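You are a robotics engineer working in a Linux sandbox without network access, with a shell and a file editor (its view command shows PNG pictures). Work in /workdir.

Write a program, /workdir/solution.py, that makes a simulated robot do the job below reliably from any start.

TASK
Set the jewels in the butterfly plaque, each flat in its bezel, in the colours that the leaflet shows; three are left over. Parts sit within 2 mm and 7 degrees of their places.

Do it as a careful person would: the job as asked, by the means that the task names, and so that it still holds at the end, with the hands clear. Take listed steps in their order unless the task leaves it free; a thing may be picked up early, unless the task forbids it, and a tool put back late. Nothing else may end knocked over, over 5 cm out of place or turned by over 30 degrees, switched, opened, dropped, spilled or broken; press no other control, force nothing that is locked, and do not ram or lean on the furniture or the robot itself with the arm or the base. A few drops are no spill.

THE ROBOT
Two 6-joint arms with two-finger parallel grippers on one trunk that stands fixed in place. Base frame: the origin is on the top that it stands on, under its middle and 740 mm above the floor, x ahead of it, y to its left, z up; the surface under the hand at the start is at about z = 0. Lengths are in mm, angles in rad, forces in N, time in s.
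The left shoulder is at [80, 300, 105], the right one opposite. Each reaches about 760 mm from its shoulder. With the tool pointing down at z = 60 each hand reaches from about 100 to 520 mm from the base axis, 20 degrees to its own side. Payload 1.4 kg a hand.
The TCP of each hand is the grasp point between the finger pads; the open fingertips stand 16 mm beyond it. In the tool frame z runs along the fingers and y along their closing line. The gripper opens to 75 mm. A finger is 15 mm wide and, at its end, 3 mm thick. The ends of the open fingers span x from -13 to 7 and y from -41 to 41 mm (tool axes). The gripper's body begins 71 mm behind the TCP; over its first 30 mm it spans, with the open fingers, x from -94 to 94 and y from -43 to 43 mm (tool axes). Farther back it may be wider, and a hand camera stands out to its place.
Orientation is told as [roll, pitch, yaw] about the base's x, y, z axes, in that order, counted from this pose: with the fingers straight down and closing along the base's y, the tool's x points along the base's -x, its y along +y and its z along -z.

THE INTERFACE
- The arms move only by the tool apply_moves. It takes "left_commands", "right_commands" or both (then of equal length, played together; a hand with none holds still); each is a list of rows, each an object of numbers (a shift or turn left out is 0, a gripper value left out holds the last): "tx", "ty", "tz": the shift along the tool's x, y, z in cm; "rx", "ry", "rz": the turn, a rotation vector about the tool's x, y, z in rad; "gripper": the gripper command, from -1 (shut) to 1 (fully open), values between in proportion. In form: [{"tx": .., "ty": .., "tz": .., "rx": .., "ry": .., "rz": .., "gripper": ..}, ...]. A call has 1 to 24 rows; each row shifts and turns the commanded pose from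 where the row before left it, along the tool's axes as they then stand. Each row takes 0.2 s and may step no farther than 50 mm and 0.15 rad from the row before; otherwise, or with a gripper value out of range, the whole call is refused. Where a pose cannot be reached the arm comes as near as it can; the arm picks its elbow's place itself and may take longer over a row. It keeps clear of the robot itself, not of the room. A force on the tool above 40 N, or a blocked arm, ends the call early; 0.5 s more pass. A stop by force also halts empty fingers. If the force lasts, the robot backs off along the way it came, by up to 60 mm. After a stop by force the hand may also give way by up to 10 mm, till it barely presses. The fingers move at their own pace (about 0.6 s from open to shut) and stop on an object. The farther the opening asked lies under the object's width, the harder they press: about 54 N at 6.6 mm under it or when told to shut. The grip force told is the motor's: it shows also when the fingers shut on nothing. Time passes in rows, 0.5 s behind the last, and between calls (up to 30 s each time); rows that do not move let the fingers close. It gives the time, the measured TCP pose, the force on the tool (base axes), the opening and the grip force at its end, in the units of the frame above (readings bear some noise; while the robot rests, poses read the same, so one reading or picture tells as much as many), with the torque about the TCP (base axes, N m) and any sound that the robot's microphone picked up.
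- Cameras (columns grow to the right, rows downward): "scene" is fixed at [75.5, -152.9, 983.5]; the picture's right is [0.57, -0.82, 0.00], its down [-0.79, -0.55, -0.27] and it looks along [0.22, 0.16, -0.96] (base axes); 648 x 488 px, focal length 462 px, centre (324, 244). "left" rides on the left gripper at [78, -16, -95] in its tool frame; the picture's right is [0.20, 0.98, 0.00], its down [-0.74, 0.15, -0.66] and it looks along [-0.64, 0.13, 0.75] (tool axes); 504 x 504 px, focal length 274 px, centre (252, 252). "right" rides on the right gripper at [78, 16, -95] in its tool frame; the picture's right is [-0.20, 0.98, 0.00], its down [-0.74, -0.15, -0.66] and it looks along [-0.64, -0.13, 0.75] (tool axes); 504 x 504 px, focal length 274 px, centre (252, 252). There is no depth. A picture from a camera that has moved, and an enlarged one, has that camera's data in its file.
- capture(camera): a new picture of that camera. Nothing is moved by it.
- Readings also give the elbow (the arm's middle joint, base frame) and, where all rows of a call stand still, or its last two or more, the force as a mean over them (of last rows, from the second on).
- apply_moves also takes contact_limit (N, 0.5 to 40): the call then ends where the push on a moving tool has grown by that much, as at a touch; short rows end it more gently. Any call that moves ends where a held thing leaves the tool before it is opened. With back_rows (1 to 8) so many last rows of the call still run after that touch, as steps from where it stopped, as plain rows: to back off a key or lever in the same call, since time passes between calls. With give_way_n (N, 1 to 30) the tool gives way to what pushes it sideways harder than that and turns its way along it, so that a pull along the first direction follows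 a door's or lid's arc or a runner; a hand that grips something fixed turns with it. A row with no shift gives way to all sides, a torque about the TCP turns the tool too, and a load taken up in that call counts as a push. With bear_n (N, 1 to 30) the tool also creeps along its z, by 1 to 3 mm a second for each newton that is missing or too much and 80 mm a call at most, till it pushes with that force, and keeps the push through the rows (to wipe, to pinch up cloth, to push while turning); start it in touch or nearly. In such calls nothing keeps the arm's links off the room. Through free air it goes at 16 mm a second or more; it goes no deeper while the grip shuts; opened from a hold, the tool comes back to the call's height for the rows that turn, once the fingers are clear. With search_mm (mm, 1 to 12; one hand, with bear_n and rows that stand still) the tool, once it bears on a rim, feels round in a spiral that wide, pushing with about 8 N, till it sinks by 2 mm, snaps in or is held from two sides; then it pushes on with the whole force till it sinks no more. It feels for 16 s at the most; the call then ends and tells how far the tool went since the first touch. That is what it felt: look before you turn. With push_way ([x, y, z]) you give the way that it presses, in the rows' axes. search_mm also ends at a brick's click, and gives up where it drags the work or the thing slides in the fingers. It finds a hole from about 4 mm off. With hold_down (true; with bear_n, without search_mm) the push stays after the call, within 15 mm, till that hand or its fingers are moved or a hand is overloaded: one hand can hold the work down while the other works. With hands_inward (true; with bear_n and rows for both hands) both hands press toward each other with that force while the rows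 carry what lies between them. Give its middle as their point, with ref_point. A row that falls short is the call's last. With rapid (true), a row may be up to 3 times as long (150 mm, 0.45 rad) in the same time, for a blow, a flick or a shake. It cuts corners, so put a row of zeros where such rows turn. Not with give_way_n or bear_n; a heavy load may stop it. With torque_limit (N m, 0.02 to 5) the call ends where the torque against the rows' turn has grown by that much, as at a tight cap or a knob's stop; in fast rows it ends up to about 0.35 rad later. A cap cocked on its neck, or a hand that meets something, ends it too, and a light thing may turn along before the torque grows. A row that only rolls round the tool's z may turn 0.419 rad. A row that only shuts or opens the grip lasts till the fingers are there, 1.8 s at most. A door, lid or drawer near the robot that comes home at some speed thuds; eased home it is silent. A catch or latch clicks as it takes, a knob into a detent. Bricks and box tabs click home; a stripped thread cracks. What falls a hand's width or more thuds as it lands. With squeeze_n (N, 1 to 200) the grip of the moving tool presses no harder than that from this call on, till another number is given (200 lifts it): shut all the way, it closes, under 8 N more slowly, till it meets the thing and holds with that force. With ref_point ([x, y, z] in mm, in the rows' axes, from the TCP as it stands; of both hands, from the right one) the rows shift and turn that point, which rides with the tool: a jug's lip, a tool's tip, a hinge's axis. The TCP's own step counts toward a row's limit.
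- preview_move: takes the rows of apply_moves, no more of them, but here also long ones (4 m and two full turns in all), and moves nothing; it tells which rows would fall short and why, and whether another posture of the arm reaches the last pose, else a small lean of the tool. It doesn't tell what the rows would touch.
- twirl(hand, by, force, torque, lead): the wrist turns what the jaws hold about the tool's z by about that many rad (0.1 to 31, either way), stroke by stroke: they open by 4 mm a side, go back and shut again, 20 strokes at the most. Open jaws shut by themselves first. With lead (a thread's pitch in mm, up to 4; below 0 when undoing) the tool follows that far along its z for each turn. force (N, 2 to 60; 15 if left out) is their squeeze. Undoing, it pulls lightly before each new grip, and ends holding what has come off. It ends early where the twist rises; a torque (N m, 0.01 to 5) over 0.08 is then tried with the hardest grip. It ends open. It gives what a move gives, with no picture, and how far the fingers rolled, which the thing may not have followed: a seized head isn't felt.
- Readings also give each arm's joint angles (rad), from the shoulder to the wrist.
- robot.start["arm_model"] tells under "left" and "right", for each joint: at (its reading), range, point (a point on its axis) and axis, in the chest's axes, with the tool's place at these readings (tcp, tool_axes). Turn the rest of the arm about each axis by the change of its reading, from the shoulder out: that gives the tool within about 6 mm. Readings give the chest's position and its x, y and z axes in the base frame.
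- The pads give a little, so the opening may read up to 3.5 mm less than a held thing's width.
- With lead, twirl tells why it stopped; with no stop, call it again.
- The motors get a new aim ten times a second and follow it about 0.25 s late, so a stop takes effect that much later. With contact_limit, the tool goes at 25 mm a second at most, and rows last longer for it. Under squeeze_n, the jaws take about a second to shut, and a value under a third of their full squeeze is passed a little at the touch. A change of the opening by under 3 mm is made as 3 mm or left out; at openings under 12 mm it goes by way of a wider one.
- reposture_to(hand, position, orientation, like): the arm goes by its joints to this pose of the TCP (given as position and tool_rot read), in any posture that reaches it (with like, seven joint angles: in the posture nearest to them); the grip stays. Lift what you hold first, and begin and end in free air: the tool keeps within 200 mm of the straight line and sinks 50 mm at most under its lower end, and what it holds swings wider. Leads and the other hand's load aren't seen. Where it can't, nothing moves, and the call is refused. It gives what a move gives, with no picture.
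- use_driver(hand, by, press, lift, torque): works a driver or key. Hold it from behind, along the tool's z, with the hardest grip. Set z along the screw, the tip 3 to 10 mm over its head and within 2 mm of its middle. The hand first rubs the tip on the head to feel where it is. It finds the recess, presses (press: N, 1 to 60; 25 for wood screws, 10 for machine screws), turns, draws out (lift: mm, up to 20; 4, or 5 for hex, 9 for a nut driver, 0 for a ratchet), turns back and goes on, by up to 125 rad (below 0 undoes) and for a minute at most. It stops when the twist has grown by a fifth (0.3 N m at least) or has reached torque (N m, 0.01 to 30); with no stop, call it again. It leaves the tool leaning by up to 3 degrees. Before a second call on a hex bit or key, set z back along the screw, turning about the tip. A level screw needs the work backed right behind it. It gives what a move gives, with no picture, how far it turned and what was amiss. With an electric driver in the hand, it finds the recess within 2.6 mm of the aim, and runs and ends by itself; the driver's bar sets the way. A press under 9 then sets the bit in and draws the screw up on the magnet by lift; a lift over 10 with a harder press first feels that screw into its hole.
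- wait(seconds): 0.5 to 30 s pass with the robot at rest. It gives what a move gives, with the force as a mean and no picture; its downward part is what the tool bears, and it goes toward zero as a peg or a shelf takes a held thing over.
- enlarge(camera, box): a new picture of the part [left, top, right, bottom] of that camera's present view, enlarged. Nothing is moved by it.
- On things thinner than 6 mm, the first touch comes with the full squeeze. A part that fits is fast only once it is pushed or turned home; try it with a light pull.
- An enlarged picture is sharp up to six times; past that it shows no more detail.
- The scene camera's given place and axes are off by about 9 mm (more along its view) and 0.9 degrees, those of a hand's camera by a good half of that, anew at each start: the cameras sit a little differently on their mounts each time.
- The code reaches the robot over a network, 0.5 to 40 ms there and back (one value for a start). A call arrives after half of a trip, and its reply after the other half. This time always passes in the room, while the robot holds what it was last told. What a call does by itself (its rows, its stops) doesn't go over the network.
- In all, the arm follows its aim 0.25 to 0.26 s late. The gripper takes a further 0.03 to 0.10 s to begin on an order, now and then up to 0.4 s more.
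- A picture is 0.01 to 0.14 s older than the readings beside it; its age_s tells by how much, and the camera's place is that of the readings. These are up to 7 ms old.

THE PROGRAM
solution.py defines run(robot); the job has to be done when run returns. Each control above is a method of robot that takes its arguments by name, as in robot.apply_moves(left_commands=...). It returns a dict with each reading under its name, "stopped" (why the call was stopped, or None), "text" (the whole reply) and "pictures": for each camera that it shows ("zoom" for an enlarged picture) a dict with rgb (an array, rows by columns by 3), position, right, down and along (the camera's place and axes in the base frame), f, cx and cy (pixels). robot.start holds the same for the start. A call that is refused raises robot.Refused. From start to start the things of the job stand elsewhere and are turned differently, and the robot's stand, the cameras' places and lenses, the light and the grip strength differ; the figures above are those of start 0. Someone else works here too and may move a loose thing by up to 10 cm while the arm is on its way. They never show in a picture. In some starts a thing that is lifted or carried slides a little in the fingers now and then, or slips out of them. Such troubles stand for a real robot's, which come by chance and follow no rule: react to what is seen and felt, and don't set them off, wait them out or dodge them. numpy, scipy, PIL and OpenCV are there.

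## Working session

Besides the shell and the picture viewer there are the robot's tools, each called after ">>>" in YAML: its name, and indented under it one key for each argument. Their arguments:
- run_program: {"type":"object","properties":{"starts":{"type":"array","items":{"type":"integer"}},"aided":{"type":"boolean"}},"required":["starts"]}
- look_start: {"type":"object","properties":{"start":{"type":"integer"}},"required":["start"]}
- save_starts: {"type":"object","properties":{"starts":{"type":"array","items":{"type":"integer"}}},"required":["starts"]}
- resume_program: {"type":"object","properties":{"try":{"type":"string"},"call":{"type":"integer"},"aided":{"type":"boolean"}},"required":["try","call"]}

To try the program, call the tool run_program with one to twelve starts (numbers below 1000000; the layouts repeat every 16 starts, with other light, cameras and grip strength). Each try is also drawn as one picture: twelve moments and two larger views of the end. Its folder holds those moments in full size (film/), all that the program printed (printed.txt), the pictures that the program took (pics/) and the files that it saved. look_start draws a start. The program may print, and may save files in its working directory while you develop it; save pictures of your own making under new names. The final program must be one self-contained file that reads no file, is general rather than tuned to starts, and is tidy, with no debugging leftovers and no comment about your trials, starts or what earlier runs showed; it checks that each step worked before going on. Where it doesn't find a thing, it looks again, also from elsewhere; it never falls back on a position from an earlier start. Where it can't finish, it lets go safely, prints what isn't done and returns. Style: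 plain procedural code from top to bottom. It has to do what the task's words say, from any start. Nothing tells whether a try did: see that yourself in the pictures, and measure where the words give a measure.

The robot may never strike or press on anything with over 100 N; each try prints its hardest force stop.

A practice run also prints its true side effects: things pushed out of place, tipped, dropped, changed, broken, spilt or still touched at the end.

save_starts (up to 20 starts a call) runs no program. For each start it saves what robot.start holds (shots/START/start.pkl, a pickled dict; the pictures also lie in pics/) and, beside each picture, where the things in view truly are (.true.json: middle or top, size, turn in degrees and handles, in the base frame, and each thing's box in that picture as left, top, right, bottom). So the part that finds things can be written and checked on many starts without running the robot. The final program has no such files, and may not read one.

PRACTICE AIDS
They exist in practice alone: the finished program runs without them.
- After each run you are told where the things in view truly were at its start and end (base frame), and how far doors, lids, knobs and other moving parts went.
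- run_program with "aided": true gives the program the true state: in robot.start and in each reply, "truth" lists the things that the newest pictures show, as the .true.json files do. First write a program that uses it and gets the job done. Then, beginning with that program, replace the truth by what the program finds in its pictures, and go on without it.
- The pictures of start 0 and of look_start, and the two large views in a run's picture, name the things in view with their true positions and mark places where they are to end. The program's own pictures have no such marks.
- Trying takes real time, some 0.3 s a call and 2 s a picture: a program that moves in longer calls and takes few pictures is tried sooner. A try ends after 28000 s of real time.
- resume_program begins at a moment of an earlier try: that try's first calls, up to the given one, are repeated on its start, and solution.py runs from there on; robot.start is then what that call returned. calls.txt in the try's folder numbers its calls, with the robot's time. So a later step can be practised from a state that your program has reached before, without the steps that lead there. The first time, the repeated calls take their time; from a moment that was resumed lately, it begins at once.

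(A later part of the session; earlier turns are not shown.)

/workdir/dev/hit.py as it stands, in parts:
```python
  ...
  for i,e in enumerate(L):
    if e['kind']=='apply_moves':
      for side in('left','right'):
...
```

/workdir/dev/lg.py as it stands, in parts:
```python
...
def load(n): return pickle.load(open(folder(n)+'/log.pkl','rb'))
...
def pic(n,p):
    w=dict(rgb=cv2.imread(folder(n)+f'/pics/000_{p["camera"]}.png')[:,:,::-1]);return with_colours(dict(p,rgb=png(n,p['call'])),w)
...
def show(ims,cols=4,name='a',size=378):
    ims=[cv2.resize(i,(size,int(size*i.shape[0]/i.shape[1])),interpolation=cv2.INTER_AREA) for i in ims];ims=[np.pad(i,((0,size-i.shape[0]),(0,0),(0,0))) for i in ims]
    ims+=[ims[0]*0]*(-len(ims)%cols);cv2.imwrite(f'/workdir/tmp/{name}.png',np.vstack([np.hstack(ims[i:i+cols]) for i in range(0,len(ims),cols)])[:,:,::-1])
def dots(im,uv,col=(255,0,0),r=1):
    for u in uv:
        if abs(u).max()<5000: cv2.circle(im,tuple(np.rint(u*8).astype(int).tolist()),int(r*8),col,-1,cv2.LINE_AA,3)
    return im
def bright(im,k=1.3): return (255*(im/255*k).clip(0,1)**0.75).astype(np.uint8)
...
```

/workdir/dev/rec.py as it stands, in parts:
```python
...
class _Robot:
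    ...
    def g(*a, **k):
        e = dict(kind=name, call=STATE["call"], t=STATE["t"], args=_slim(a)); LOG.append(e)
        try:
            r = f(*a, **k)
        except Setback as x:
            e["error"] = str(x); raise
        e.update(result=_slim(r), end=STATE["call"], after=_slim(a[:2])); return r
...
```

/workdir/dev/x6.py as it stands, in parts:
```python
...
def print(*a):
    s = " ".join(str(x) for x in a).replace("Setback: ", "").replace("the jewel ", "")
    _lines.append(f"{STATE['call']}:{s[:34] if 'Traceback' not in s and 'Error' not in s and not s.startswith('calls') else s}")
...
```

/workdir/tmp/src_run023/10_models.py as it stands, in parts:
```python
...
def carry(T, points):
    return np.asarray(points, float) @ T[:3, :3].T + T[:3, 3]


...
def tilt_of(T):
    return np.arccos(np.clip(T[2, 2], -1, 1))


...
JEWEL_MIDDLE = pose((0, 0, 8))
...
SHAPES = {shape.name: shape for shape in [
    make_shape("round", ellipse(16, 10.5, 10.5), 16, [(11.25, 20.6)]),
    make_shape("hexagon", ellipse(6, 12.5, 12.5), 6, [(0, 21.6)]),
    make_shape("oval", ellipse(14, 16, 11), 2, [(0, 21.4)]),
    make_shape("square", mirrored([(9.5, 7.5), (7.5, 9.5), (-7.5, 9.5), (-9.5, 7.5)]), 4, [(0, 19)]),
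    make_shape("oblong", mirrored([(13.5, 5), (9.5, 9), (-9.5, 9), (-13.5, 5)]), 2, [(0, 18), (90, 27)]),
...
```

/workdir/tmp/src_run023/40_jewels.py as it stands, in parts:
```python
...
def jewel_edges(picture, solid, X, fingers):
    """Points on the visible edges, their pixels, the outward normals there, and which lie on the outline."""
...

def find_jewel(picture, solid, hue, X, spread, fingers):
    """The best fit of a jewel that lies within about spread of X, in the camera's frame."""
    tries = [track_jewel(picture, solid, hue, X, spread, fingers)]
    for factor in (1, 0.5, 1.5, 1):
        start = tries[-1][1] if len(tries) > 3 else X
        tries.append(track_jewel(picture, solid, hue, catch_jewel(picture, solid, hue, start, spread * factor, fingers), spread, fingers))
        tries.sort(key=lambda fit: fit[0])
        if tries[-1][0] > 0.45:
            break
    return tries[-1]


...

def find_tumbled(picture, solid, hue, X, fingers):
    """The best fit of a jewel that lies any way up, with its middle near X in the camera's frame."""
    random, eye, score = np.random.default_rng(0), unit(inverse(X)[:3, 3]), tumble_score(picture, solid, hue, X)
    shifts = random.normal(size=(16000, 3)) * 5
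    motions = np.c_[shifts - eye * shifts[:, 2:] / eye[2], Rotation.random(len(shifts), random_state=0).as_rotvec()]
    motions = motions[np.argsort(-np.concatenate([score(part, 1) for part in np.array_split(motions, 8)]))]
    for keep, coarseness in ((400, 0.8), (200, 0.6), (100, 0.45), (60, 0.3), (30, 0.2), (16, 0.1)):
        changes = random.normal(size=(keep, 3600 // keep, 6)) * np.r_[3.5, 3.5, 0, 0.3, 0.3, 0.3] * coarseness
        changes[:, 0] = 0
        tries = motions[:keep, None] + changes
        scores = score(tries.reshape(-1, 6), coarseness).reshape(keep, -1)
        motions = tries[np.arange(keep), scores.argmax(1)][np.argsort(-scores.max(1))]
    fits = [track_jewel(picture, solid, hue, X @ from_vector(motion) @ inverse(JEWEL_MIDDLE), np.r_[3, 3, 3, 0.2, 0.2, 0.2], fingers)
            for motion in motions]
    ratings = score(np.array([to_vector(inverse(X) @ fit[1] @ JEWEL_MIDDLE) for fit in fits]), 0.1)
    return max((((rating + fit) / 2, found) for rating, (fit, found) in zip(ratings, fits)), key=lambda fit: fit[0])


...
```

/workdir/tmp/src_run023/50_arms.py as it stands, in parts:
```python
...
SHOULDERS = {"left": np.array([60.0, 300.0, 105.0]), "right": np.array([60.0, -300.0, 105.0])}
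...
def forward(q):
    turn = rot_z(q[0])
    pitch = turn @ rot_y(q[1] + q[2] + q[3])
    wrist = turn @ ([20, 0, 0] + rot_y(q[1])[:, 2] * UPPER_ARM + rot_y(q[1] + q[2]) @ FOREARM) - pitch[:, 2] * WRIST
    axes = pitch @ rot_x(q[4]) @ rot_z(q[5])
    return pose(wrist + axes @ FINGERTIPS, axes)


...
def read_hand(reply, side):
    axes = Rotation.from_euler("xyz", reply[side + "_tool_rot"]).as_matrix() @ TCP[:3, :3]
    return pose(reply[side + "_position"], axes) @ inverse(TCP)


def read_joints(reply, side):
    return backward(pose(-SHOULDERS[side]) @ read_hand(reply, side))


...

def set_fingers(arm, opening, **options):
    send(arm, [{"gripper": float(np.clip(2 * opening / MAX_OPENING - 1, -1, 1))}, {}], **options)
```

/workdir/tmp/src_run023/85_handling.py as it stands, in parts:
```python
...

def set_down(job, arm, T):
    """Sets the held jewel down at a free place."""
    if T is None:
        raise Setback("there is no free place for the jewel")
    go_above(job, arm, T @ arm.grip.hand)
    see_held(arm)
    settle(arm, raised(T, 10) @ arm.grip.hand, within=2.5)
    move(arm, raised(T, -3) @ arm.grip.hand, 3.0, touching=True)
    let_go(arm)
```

```bash
cd /workdir/dev && cat hit.py | head -40; cat > t15.py <<'EOF'
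from lg import *
NS=SimpleNamespace
P=dict(tip=(0,0,0),cam=(-80.5,0,111),body=(0,0,87),fb=(88,0,68),mot=(41.5,0,130),wr=(41.5,0,200))
print(list(P))
for n in sys.argv[1:]:
    L=load(n)
    for k,e in enumerate(L):
        if e['kind']=='apply_moves' and 'text' in e['r'] and not e['r']['stopped']:
            side=list(e['kw'])[0].split('_')[0];t=e['r']['text'];i=t.find('(row');H=read_hand(e['r'],side)
            print(n,e['call'],'mast',np.array([np.linalg.norm(carry(H,p)[:2]) for p in P.values()]).round().astype(int),'foot',np.array([np.linalg.norm((carry(H,p)-SHOULDERS[side])[:2]) for p in P.values()]).round().astype(int),'z',round(H[2,3]),round(e['r'][side+'_width']),t[i+6:i+75].replace('\n',' '))
EOF
python3 t15.py 23/0 23/3 23/6 23/12 | sed 's/  */ /g'
```

```text
from lg import *
import re
pts=np.array([[-80.5,0,111],[-96,-43,87],[-96,43,87],[-96,0,87]])
def info(q,side):
    H=forward(q);P=carry(H,np.vstack([pts,CAMERA_MOUNTS[side][:3,3]]));return np.r_[np.hypot(*H[:2,3]),H[2,3]+105,q[5]*100,np.hypot(P[:,0],P[:,1]),P[4,2]+105].round()
for f in sorted(glob.glob('../runs/*/log.pkl')):
  n=f.split('/')[2].replace('_start','/');
  if int(n[:3])<int(sys.argv[1]): continue
  L=load(n)
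  best=None
  for i,e in enumerate(L):
    if e['kind']=='apply_moves':
      for side in('left','right'):
        if side+'_commands' in e['kw']:
          q=read_joints(e['r'],side)
          if 'text' in e['r'] and 'meet the robot' in e['r']['text']: print(n,e['call'],side,'HIT',info(q,side))
          else:
            I=info(q,side)
            if best is None or I[7]<best[7]: best=I
  if best is not None and best[7]<150: print(n,'closest ok',best)
  load.cache_clear()
['tip', 'cam', 'body', 'fb', 'mot', 'wr']
23/0 332 mast [217 224 187 159 161 155] foot [456 460 451 450 451 456] z 55 26 : the arm would meet the robot's body; short by 14.0 mm and 0.017 rad
23/0 337 mast [218 224 188 159 162 156] foot [456 460 452 449 451 456] z 58 26 : the arm would meet the robot's body; short by 21.0 mm and 0.017 rad
23/0 342 mast [217 224 187 157 160 154] foot [454 459 450 447 450 455] z 51 26 : the arm would meet the robot's body; short by 11.0 mm and 0.0 rad) 
23/0 477 mast [209 228 169 103 116 89] foot [171 153 173 213 200 217] z 61 24 : the arm would meet the robot's body; short by 4.0 mm and 0.087 rad)
23/3 165 mast [264 277 232 188 195 180] foot [485 494 475 462 466 465] z 49 26 : the arm would meet the other arm; short by 15.0 mm and 0.0 rad) rig
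23/3 170 mast [265 279 233 189 196 181] foot [485 496 476 462 466 466] z 53 26 : the arm would meet the other arm; short by 20.0 mm and 0.017 rad) r
23/6 131 mast [172 182 127 62 69 34] foot [222 216 231 262 256 275] z 59 39 : the arm would meet the robot's body; short by 19.0 mm and 0.017 rad
23/6 133 mast [172 182 127 62 69 34] foot [222 216 231 262 255 275] z 59 39 : the arm would meet the robot's body; short by 3.0 mm and 0.122 rad)
23/6 137 mast [175 183 135 91 93 76] foot [223 213 251 302 294 323] z 35 39 : the arm would meet the robot's body; short by 16.0 mm and 0.0 rad) 
23/6 212 mast [199 220 161 94 107 80] foot [175 165 182 220 209 227] z 59 26 8: the arm would meet the robot's body; short by 1.0 mm and 0.052 rad
23/6 252 mast [170 177 123 64 68 34] foot [346 341 331 331 326 325] z 46 26 : the arm would meet the robot's body; short by 13.0 mm and 0.0 rad) 
23/6 1026 mast [171 170 120 61 62 25] foot [282 290 286 292 297 314] z 77 75 : the arm would meet the robot's body; short by 11.0 mm and 0.052 rad
23/6 1075 mast [232 275 206 129 154 133] foot [128 109 141 200 178 194] z 52 55 : the arm would meet the robot's body; short by 5.0 mm and 0.0 rad) r
23/6 1457 mast [149 170 113 63 69 54] foot [281 272 293 329 319 336] z 68 20 6: the arm would meet the robot's body; short by 9.0 mm and 0.087 rad
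23/6 1459 mast [147 167 108 46 54 27] foot [281 271 284 313 303 314] z 74 20 : the arm would meet the robot's body; short by 3.0 mm and 0.105 rad)
23/6 1510 mast [234 278 208 131 156 135] foot [126 109 138 197 175 190] z 58 57 : the arm would meet the robot's body; short by 12.0 mm and 0.0 rad) 
23/6 1540 mast [145 172 145 149 149 173] foot [276 145 209 277 201 149] z 49 26 : the arm can't take that pose from this posture; short by 0.0 mm and
23/6 1541 mast [149 174 149 154 153 177] foot [275 144 208 274 199 146] z 51 26 : the arm would meet the robot's body; short by 11.0 mm and 0.017 rad
23/6 1542 mast [153 176 152 157 155 178] foot [273 143 206 273 197 145] z 55 26 : the arm would meet the robot's body; short by 4.0 mm and 0.017 rad)
23/6 1543 mast [154 176 152 157 156 178] foot [273 143 206 273 197 145] z 55 26 : the arm would meet the robot's body; short by 11.0 mm and 0.035 rad
23/6 1545 mast [155 177 153 158 156 178] foot [273 143 206 273 197 145] z 55 75 : the arm would meet the robot's body; short by 10.0 mm and 0.035 rad
23/6 1546 mast [155 177 153 158 156 178] foot [273 143 206 273 197 145] z 55 75 : the arm would meet the robot's body; short by 11.0 mm and 0.035 rad
23/12 394 mast [163 178 120 54 64 32] foot [232 223 237 269 260 277] z 65 20 : the arm would meet the robot's body; short by 21.0 mm and 0.017 rad
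23/12 396 mast [163 178 120 54 64 32] foot [232 223 237 269 260 277] z 65 20 : the arm would meet the robot's body; short by 2.0 mm and 0.087 rad)
23/12 407 mast [179 204 145 83 97 79] foot [212 205 206 228 218 227] z 65 75 3: the arm would meet the robot's body; short by 3.0 mm and 0.052 rad
23/12 416 mast [189 229 159 82 109 105] foot [212 134 183 249 205 202] z 71 75 9: the arm would meet the robot's body; short by 4.0 mm and 0.122 rad
23/12 1052 mast [328 242 290 351 295 268] foot [198 98 151 222 155 120] z 30 35 : the arm would meet the robot's body; short by 9.0 mm and 0.0 rad) r
```

```bash
cd /workdir/dev && python3 tr.py 23/12 225 322 | grep -v "move\|fingers" | cut -c1-150
```

```text
226 PICK  the jewel lies turned
229 identify right [ 319. -283.   14.] -2 ('oblong', array([ 318., -293.,  -68.]))
230     jewel oblong top 0.14 [0.7, -0.4, 0.8, 0.3, -1.0, 10.6]
230     jewel oval top 0.13 [0.7, 0.2, 1.8, -4.1, 3.0, 0.5]
230     tumbled oblong whole 0.83 [-0.8, -9.5, 2.2, -70.5, -70.6, -68.3]
232 PICK  
234 identify right [ 318. -285.   16.] -2 ('oblong', array([ 319., -294.,  -69.]))
235     jewel oblong top 0.13 [3.5, -0.9, 2.8, 1.7, 0.6, 10.9]
235     jewel oval top 0.13 [4.0, 1.8, 2.3, 3.6, -2.7, -6.9]
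235     tumbled oblong whole 0.85 [0.1, -9.4, 0.1, -70.6, -70.3, -68.8]
240     jewel oblong whole 0.62 [-0.1, 0.3, 0.9, 0.1, 0.3, 0.1]
242     held [  6.1  -0.2  -0.3  -0.1 -62.8  -0.1]
243     jewel oblong whole 0.60 [0.2, -0.2, 1.2, -0.1, 0.3, -0.1]
243 SET_DOWN  
245     held [  6.2  -0.2  -0.4   0.  -62.9  -0.1]
246     jewel oblong whole 0.72 [0.0, 0.0, -0.0, 0.1, -0.1, -0.1]
250 PICK  the jewel lies turned
254 identify right [ 321. -283.   13.] -2 ('oblong', array([ 320., -277.,   67.]))
255     jewel oblong top 0.25 [0.0, 0.2, 3.0, -4.4, -0.8, -1.8]
255     jewel oval top 0.12 [-1.9, -0.9, -4.2, 0.5, 3.3, -0.4]
257 PICK  the jewel lies turned
259 identify right [ 320. -277.   15.] -2 ('oblong', array([ 321., -280., -114.]))
260     jewel oblong top 0.26 [-2.2, -0.9, 2.1, -9.2, 3.2, -2.2]
260     jewel square top 0.21 [3.6, 0.2, -0.9, -3.0, -2.6, 3.2]
260     jewel hexagon top 0.13 [-2.0, -0.0, 0.8, 1.8, 2.4, -14.6]
260     tumbled oblong whole 0.90 [1.6, -3.3, -8.9, -13.1, -22.9, -113.7]
262 PICK  the jewel lies turned
264 identify right [ 321. -277.   13.] -2 ('oblong', array([ 319., -278.,   68.]))
265     jewel oblong top 0.26 [-1.7, 0.8, 5.9, -6.6, 3.2, -4.5]
265     jewel square top 0.23 [4.9, -1.4, -5.3, -5.0, 0.1, 3.6]
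265     jewel oval top 0.12 [-0.1, -1.7, -7.2, 1.6, -1.1, -1.5]
267 PICK  the jewel lies turned
270 identify right [ 318. -277.   18.] -2 ('oblong', array([ 318., -286.,   63.]))
271     jewel oblong top 0.63 [-1.3, -1.7, 1.7, -10.2, 19.1, 1.9]
271     jewel oval top 0.18 [-0.0, 1.1, -1.7, 2.3, 5.5, -2.5]
273 PICK  the jewel lies turned
276 identify right [ 318. -283.   13.] -2 ('oblong', array([ 321., -279.,   66.]))
277     jewel oblong top 0.28 [-2.7, -0.9, 1.9, -9.7, 8.6, -2.6]
277     jewel square top 0.24 [2.0, -1.4, -4.3, -5.5, 2.4, 3.5]
277     jewel oval top 0.12 [0.5, 0.5, -3.3, -1.1, -0.9, -4.1]
279 PICK  the jewel lies turned
281 identify right [ 320. -278.   14.] -2 ('oblong', array([ 323., -286., -114.]))
282     jewel oblong top 0.21 [0.2, 0.5, 2.3, -8.8, 6.8, -6.3]
282     jewel oval top 0.14 [0.8, -1.5, -3.1, -0.3, -0.2, -6.2]
282     tumbled oblong whole 0.83 [2.8, -8.0, -6.7, -13.2, -23.7, -114.0]
284 PICK  the jewel lies turned
286 identify right [ 323. -283.   14.] -2 ('oblong', array([ 321., -279.,   66.]))
287     jewel oblong top 0.27 [-1.9, -0.9, 1.5, -9.3, 6.4, -5.6]
287     jewel square top 0.24 [1.6, -0.9, -3.5, -4.4, 2.6, 3.5]
287     jewel oval top 0.11 [0.2, -1.9, -2.1, -1.1, -1.4, 3.1]
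289 PICK  the jewel lies turned
291 identify right [ 320. -277.   13.] -2 ('oblong', array([ 321., -280.,   64.]))
292     jewel oblong top 0.25 [-4.0, 0.2, 4.5, -8.7, 6.5, -6.1]
292     jewel square top 0.24 [4.9, -1.7, -4.0, -6.8, -1.4, -0.7]
292     jewel hexagon top 0.13 [0.9, 3.3, -4.2, -0.4, 2.2, -3.9]
292     tumbled oblong whole 0.94 [1.3, -2.7, -7.6, -20.6, 11.5, 63.7]
294 PICK  the jewel lies turned
296 identify right [ 321. -277.   13.] -2 ('oblong', array([ 318., -283.,   65.]))
297     jewel oblong top 0.29 [1.9, 4.9, 4.4, 2.7, 13.1, -9.9]
297     jewel oval top 0.16 [0.2, 0.5, -2.8, -1.6, 6.0, -5.9]
299 PICK  the jewel lies turned
301 identify right [ 319. -281.   16.] -2 ('oblong', array([ 320., -280., -113.]))
302     jewel oblong top 0.24 [-1.3, -0.3, 3.4, -5.6, 3.0, 2.8]
302     jewel oval top 0.10 [-0.4, 0.8, -1.1, 0.8, 0.4, 3.6]
302     jewel square top 0.18 [2.4, 0.4, -1.8, -3.1, 0.2, 3.9]
302     tumbled oblong whole 0.83 [0.3, 1.3, -10.1, -13.4, -23.1, -113.4]
304 PICK  the jewel lies turned
306 identify right [ 320. -277.   13.] -2 ('oblong', array([ 320., -277.,   68.]))
307     jewel oblong top 0.25 [-1.5, 0.7, 5.8, -6.4, 2.0, -0.6]
307     jewel square top 0.24 [4.6, -1.1, -4.6, -4.4, 0.7, 3.6]
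307     jewel oval top 0.11 [1.4, 0.9, -3.5, 0.2, -1.7, -1.0]
309 PICK  the right arm cannot reach the place
312 identify right [ 319. -277.   18.] -2 ('oblong', array([ 320., -283.,   63.]))
313     jewel oblong top 0.35 [2.1, -1.8, 1.1, -10.4, 5.2, 1.5]
313     jewel oval top 0.18 [0.3, 1.4, -1.1, 3.4, 6.3, -2.5]
316 PICK  the jewel lies turned
319 identify right [ 319. -282.   13.] -2 ('oblong', array([ 322., -280.,   64.]))
320     jewel oblong top 0.24 [-3.4, -0.2, 3.7, -10.1, 5.4, -5.7]
320     jewel square top 0.22 [1.9, -3.3, -7.0, -8.3, -1.7, -4.8]
320     jewel hexagon top 0.11 [-0.8, -0.1, 2.1, 3.4, 0.5, -10.1]
320     tumbled oblong whole 0.90 [2.9, 2.5, -7.1, -20.7, 11.4, 63.9]
322 PICK  
```

View /workdir/tmp/a.png

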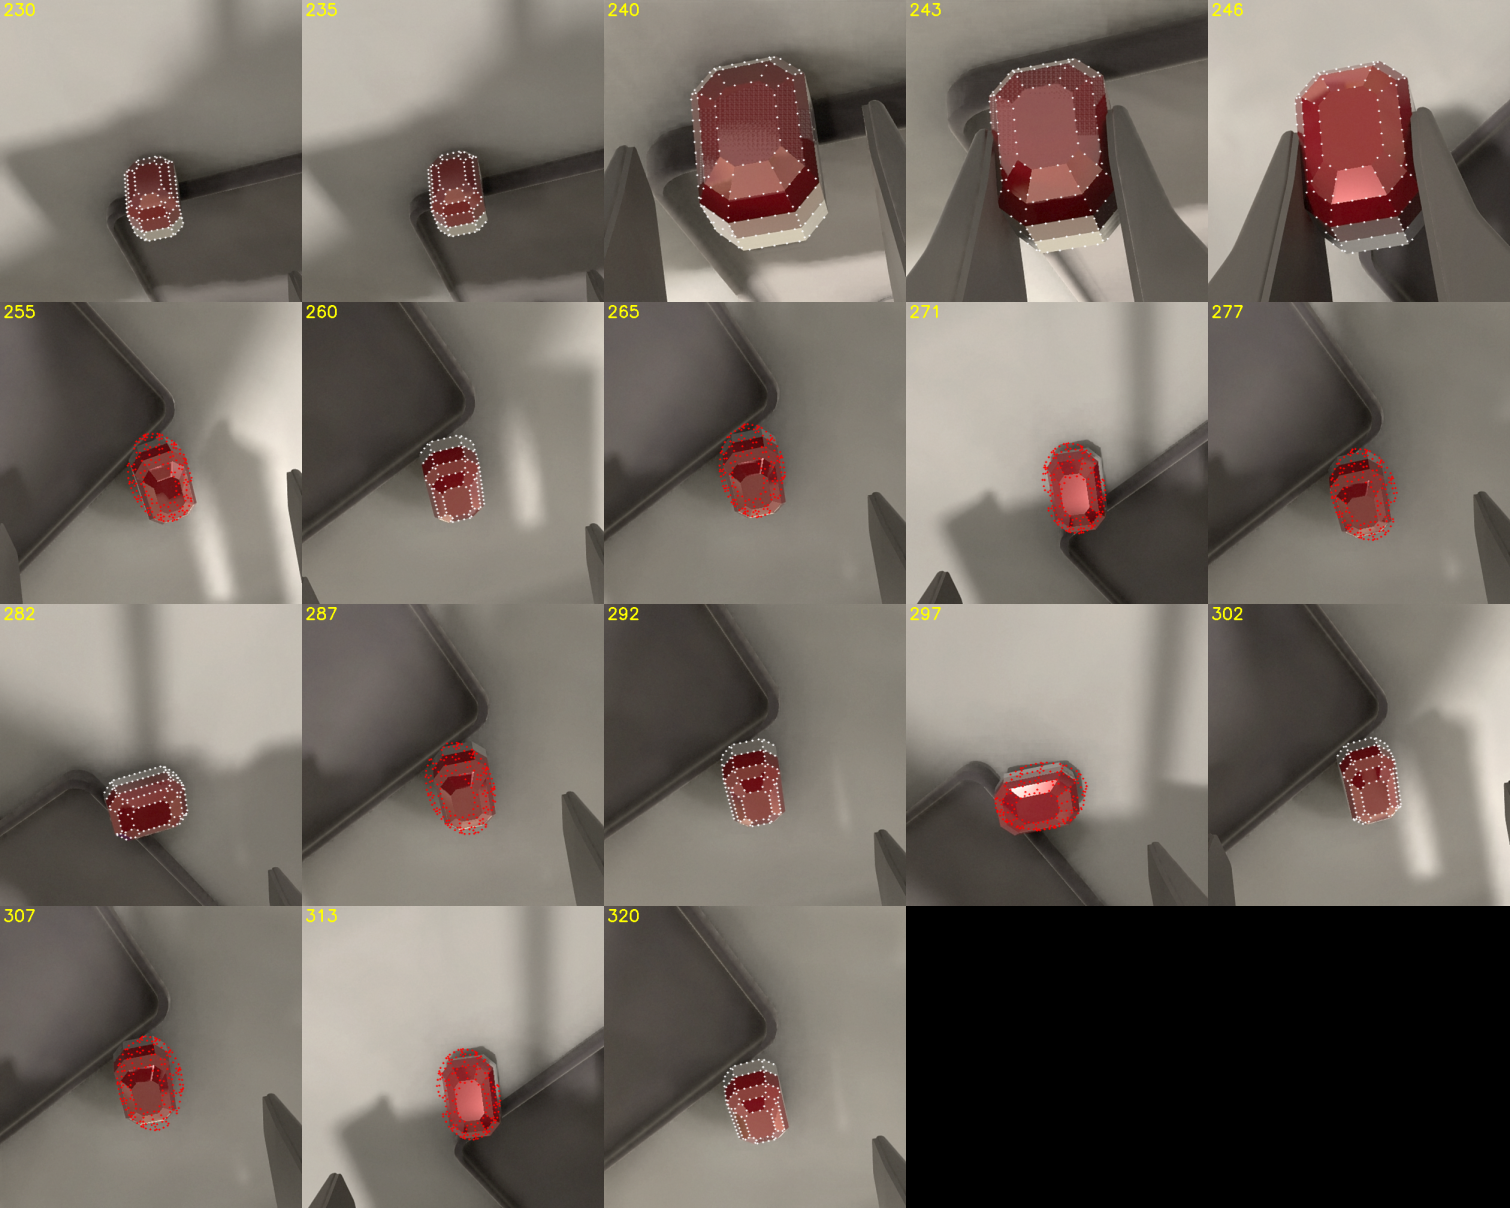

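```bash
cd /workdir/dev && cat > t16.py <<'EOF'
from lg import *
NS=SimpleNamespace
def feats(q,side):
    H=forward(q);S=SHOULDERS[side];P=carry(H,[(88,0,68),(41.5,0,200),(-80.5,0,111),(0,0,87),(0,0,0)]);m=-S[:2];w=P[1,:2]
    seg=np.linalg.norm(m-w*np.clip(m@w/(w@w),0,1));el=-(20+264*np.sin(q[1]))*np.sin(q[0])*-np.sign(S[1])
    return np.r_[np.linalg.norm(P[:2,:2]-m,axis=1),seg,np.linalg.norm(P[:,:2],axis=1),el]
print('mast: fb wr seg | foot: fb wr cam body tip | elbow out')
A={};R=[]
for f in sorted(glob.glob('../runs/*/log.pkl')):
    n=f.split('/')[2].replace('_start','/')
    if int(n[:3]) not in(12,20,23): continue
    L=load(n);F=[];E=[]
    for e in L:
        if e['kind']=='apply_moves':
            side=list(e['kw'])[0].split('_')[0];x=feats(read_joints(e['r'],side),side)
            if 'text' not in e['r']: F.append(x);E.append(x[-1]*(side=='right'))
            elif 'meet the robot' in e['r']['text'] or 'blocked' in e['r']['text']: R.append(x)
    F=np.array(F);A[n]=F;print(n,int(n[4:])%16,np.nanmin(F,0)[:-1].round().astype(int),round(np.nanmax(E)));load.cache_clear()
R=np.array(R);print(R[(R[:,2]>100)].round().astype(int));pickle.dump((A,R),open('../tmp/feats.pkl','wb'))
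EOF
python3 t16.py | sed 's/  */ /g'
```

```text
mast: fb wr seg | foot: fb wr cam body tip | elbow out
012/21 5 [136 139 123 177 154 89 147 125] 49
012/22 6 [ 93 139 132 271 234 144 208 211] 0
012/23 7 [ 82 100 96 176 145 77 124 121] 59
012/24 8 [225 238 160 208 181 118 149 146] 0
012/25 9 [173 204 161 200 161 73 124 122] 19
012/26 10 [ 85 122 85 241 209 126 171 167] 6
012/27 11 [192 203 103 225 174 101 154 150] 51
012/28 12 [245 205 141 336 290 168 248 248] 33
012/29 13 [121 129 84 295 254 159 223 224] 0
012/30 14 [172 169 142 218 179 94 151 153] 52
012/31 15 [167 192 122 169 131 97 116 118] 0
012/32 0 [213 198 138 231 194 99 154 150] 15
020/124 12 [162 153 153 197 181 138 170 171] 48
020/136 8 [145 145 145 212 180 118 148 144] 26
020/140 12 [232 206 174 290 215 134 208 190] 95
020/145 1 [271 240 205 180 156 105 135 131] 16
020/28 12 [231 208 175 191 179 139 167 168] 48
020/30 14 [111 142 142 172 89 125 138 153] 49
020/32 0 [209 202 138 232 193 99 155 151] 25
020/35 3 [138 187 160 184 165 100 136 130] 37
020/39 7 [ 74 116 107 207 178 96 137 118] 51
020/45 13 [118 125 83 293 207 140 215 199] 27
023/0 0 [ 96 72 33 182 135 101 150 150] 24
023/12 12 [ 53 31 31 162 118 97 134 123] 101
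023/3 3 [139 116 67 140 140 97 136 131] 112
023/6 6 [ 61 25 23 151 141 107 134 123] 85
[[281 256 256 208 173 53 125 122 49]
 [328 312 297 225 171 60 137 142 36]
 [401 348 306 177 138 118 122 125 11]
 [637 609 306 455 412 313 378 379 40]
 [667 639 306 476 434 340 402 403 55]
 [665 643 306 476 441 341 402 399 55]
 [696 669 306 505 465 374 433 435 65]
 [692 669 306 500 463 370 429 428 66]
 [ 82 105 105 249 202 134 183 212 36]
 [351 268 268 222 120 98 151 198 98]
 [183 222 222 299 184 152 223 278 85]
 [181 222 222 300 184 158 227 284 85]
 [129 133 133 200 194 109 141 128 32]
 [131 135 135 197 190 109 138 126 38]
 [154 177 177 274 146 144 208 275 137]
 [157 178 178 273 145 143 206 273 140]
 [157 178 178 273 145 143 206 273 140]
 [158 178 178 273 145 143 206 273 140]
 [158 178 178 273 145 143 206 273 140]]
```

```bash
cd /workdir/dev && cat > t17.py <<'EOF'
from lg import *
NS=SimpleNamespace
ims=[]
def pitch(g): return np.arctan2(-g[2,0],g[2,2])
for n in sys.argv[2:]:
    L=load(n)
    for k,e in enumerate(L):
        if e['kind'] in('pick','set_down') and any(w in e.get('error','') for w in sys.argv[1].split(',')):
            nxt=[x for x in L[k+1:] if x['kind']=='recover'][0]['call']
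            F=[x for x in L[:k+60] if x['kind'] in('find_jewel','find_tumbled') and x['call']<=nxt][-1];p=F['args'][0];nm,part=F['args'][1]
            tr=[t for x in L[:k+60] if x['kind']=='enlarge' and x['call']<=nxt for t in x['r'].get('truth',[]) if nm in t['name']]
            if e['kind']=='pick': pl=e['args'][1];T=pl['start'];g=pl['grip']
            else: T=e['args'][2];g=e['args'][1]['grip']
            H=T@g['hand'];t=min(tr[::-1][:6],key=lambda t:np.linalg.norm(np.array(t['centre'])[:2]-T[:2,3])) if tr else {}
            W=[round(x['after'][0]['opening']) for x in L[k:k+60] if x['kind']=='set_fingers' and x['call']<nxt and 'after' in x]
            print(n,nxt,e['kind'],nm,'tilt %.0f'%np.degrees(tilt_of(T)),'true',t.get('tilt'),'z',t.get('centre',[0]*3)[2],'est %.0f'%(T@JEWEL_MIDDLE)[2,3],'w %.0f'%g['width'],W,'lean %.2f roll %.2f'%(pitch(H),H[2,1]),'fit %.2f'%F['result'][0],e['error'][-28:-8])
            P=pic(n,p);im=bright(P['rgb']);dots(im,jewel_edges(P,getattr(SHAPES[nm],part),F['result'][1],F['args'][-1])[1],(255,255,255),1.2);cv2.putText(im,f'{n} {nxt}',(5,25),0,0.9,(255,255,0),2);ims.append(im)
show(ims[:24],6,size=252)
EOF
python3 t17.py "left the tool,not between the fingers,hand's way" 23/0 23/3 23/6 23/12
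```

```text
23/0 96 pick marquise tilt 1 true 0 z 12.0 est 12 w 39 [75, 54, 0] lean 0.00 roll -0.00 fit 0.65 l is not between the
23/0 941 pick teardrop tilt 90 true 90 z 15.0 est 19 w 39 [75, 54, 22] lean -0.82 roll -0.00 fit 0.51 pose is now the meas
23/3 695 set_down teardrop tilt 31 true 97 z 45.0 est 23 w 39 [] lean 0.58 roll -0.00 fit 0.14 g is in the right ha
23/3 701 set_down teardrop tilt 31 true 99 z 45.0 est 24 w 39 [] lean 0.58 roll -0.00 fit 0.22 g is in the right ha
23/3 738 pick teardrop tilt 90 true 90 z 15.0 est 16 w 39 [75, 55, 32] lean 0.35 roll -0.00 fit 0.58 pose is now the meas
23/3 768 pick teardrop tilt 91 true 90 z 15.0 est 18 w 39 [75, 55, 32] lean 0.35 roll 0.00 fit 0.62 pose is now the meas
23/3 1127 set_down oval tilt 103 true 0 z 28.0 est 17 w 31 [] lean 0.58 roll 0.00 fit 0.66 pose is now the meas
23/6 833 set_down teardrop tilt 99 true 0 z 28.0 est 18 w 41 [] lean 0.58 roll 0.00 fit 0.46 l is not between the
23/6 1521 pick teardrop tilt 90 true 90 z 11.0 est 13 w 35 [75, 51] lean 0.35 roll -0.00 fit 0.54 pose is now the meas
23/6 1529 set_down teardrop tilt 49 true 93 z 52.0 est 24 w 35 [] lean -0.82 roll -0.00 fit 0.13 ng is in the left ha
23/12 107 pick marquise tilt 1 true 0 z 8.0 est 9 w 17 [74, 33] lean -0.01 roll -0.00 fit 0.44 g is in the right ha
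23/12 122 pick marquise tilt 1 true 0 z 8.0 est 8 w 17 [75, 33] lean -0.01 roll -0.01 fit 0.42 g is in the right ha
23/12 137 pick marquise tilt 1 true 0 z 8.0 est 8 w 17 [75, 33] lean -0.25 roll -0.02 fit 0.59 g is in the right ha
23/12 153 pick marquise tilt 1 true 0 z 8.0 est 9 w 17 [75, 33] lean -0.00 roll -0.02 fit 0.42 g is in the right ha
23/12 579 set_down hexagon tilt 33 true 33 z 65.0 est 13 w 27 [] lean -0.82 roll -0.00 fit 0.75 pose is now the meas
23/12 582 set_down hexagon tilt 33 true 33 z 65.0 est 13 w 27 [] lean -0.82 roll -0.00 fit 0.75 l is not between the
23/12 923 set_down teardrop tilt 0 true 0 z 67.0 est 8 w 40 [] lean -0.24 roll 0.00 fit 0.67 pose is now the meas
23/12 928 set_down teardrop tilt 0 true 35 z 15.0 est 8 w 40 [] lean -0.24 roll 0.00 fit 0.67 l is not between the
23/12 1250 pick oval tilt 54 true 54 z 33.0 est 32 w 29 [75, 45, 24] lean -0.82 roll -0.00 fit 0.55 pose is now the meas
23/12 1267 pick oval tilt 91 true 90 z 31.0 est 31 w 31 [75, 47] lean 0.50 roll 0.00 fit 0.64 ng is in the left ha
23/12 1278 pick oval tilt 91 true 90 z 31.0 est 31 w 31 [75, 47] lean -0.50 roll 0.00 fit 0.68 ng is in the left ha
23/12 1289 pick oval tilt 91 true 90 z 31.0 est 33 w 33 [75, 48] lean -0.82 roll -0.00 fit 0.56 ng is in the left ha
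23/12 1301 pick oval tilt 91 true 90 z 31.0 est 33 w 31 [75, 47] lean 0.50 roll -0.00 fit 0.68 ng is in the left ha
```

View /workdir/tmp/a.png

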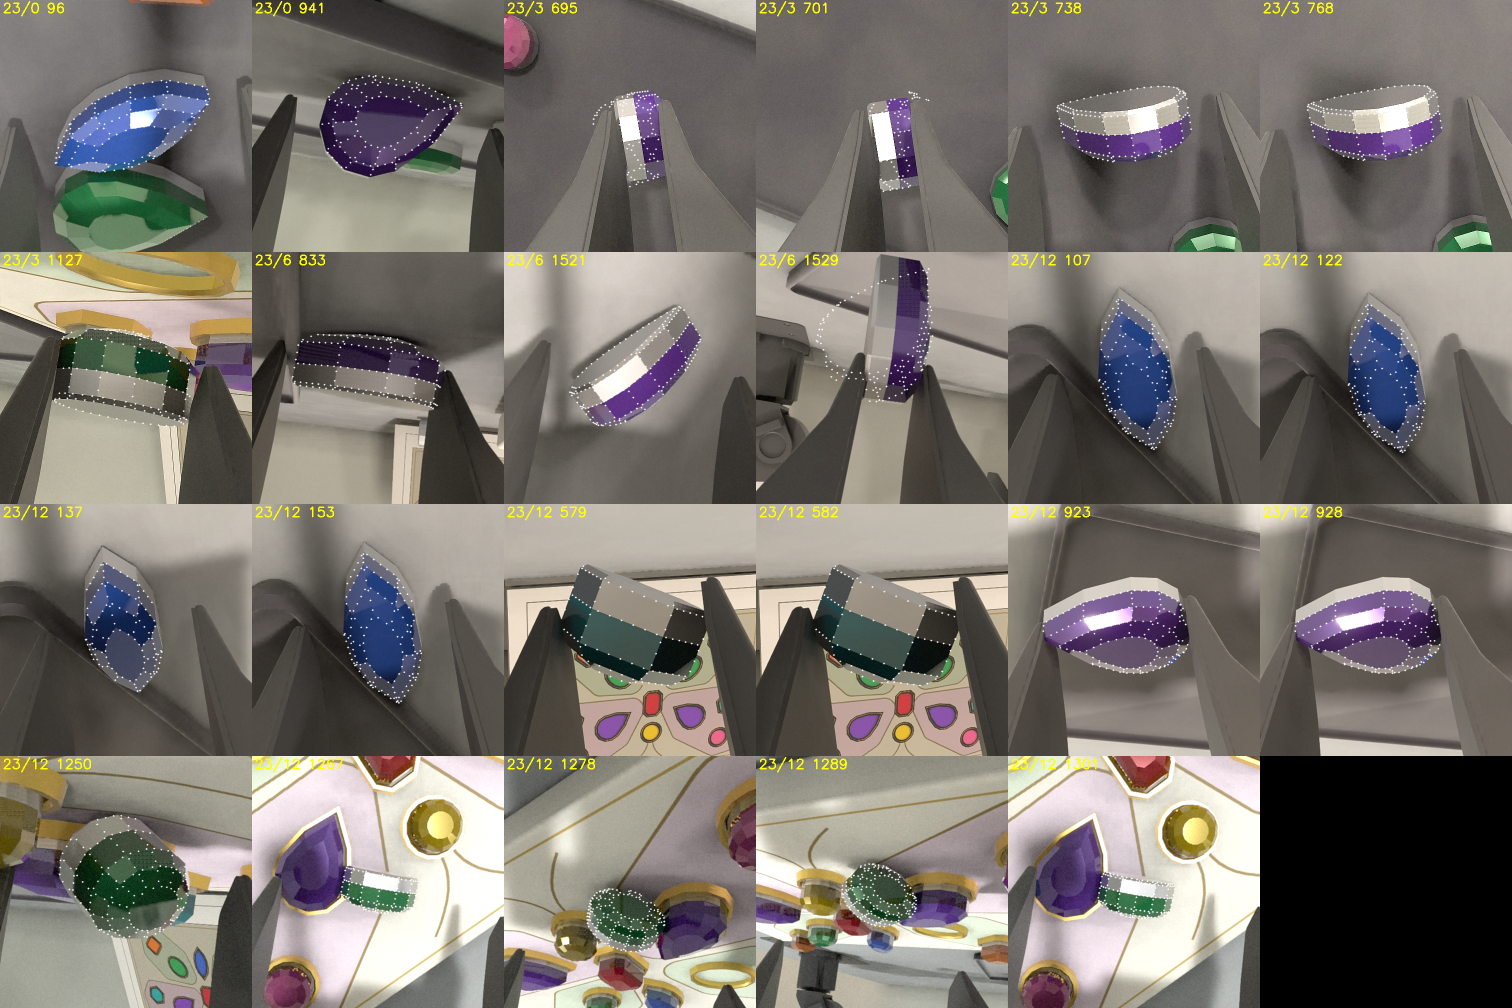

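```bash
cd /workdir; wc -l src/*.py; ls; ls dev
```

```text
  212 src/10_models.py
  117 src/20_pictures.py
   87 src/30_plaque.py
  216 src/40_jewels.py
  208 src/50_arms.py
  196 src/60_calibration.py
   64 src/65_leaflet.py
  147 src/70_survey.py
  126 src/80_planning.py
  168 src/85_handling.py
  104 src/90_job.py
 1645 total
__pycache__
build.sh
dev
lib.py
pics
runs
shots
solution.py
src
start0
tmp
a1.py
a2.py
a3.py
a4.py
a5.py
a6.py
a7.py
base.py
c1.py
cal3.py
dd.py
e.py
e1.py
e2.py
e3.py
ed.py
f1.py
g1.py
hit.py
jw.py
k1.py
k2.py
k3.py
k4.py
lg.py
m1.py
m2.py
m3.py
m4.py
m5.py
m6.py
m7.py
m8.py
m9.py
p1.py
p2.py
p3.py
p4.py
p5.py
plq.py
q1.py
rec.py
st.py
sv.py
t1.py
t10.py
t11.py
t12.py
t13.py
t14.py
t15.py
t16.py
t17.py
t2.py
t3.py
t4.py
t5.py
t6.py
t7.py
t8.py
t9.py
tp.py
tr.py
truth.py
v1.py
v2.py
vis.py
x0.py
x1.py
x2.py
x3.py
x4.py
x5.py
x6.py
```

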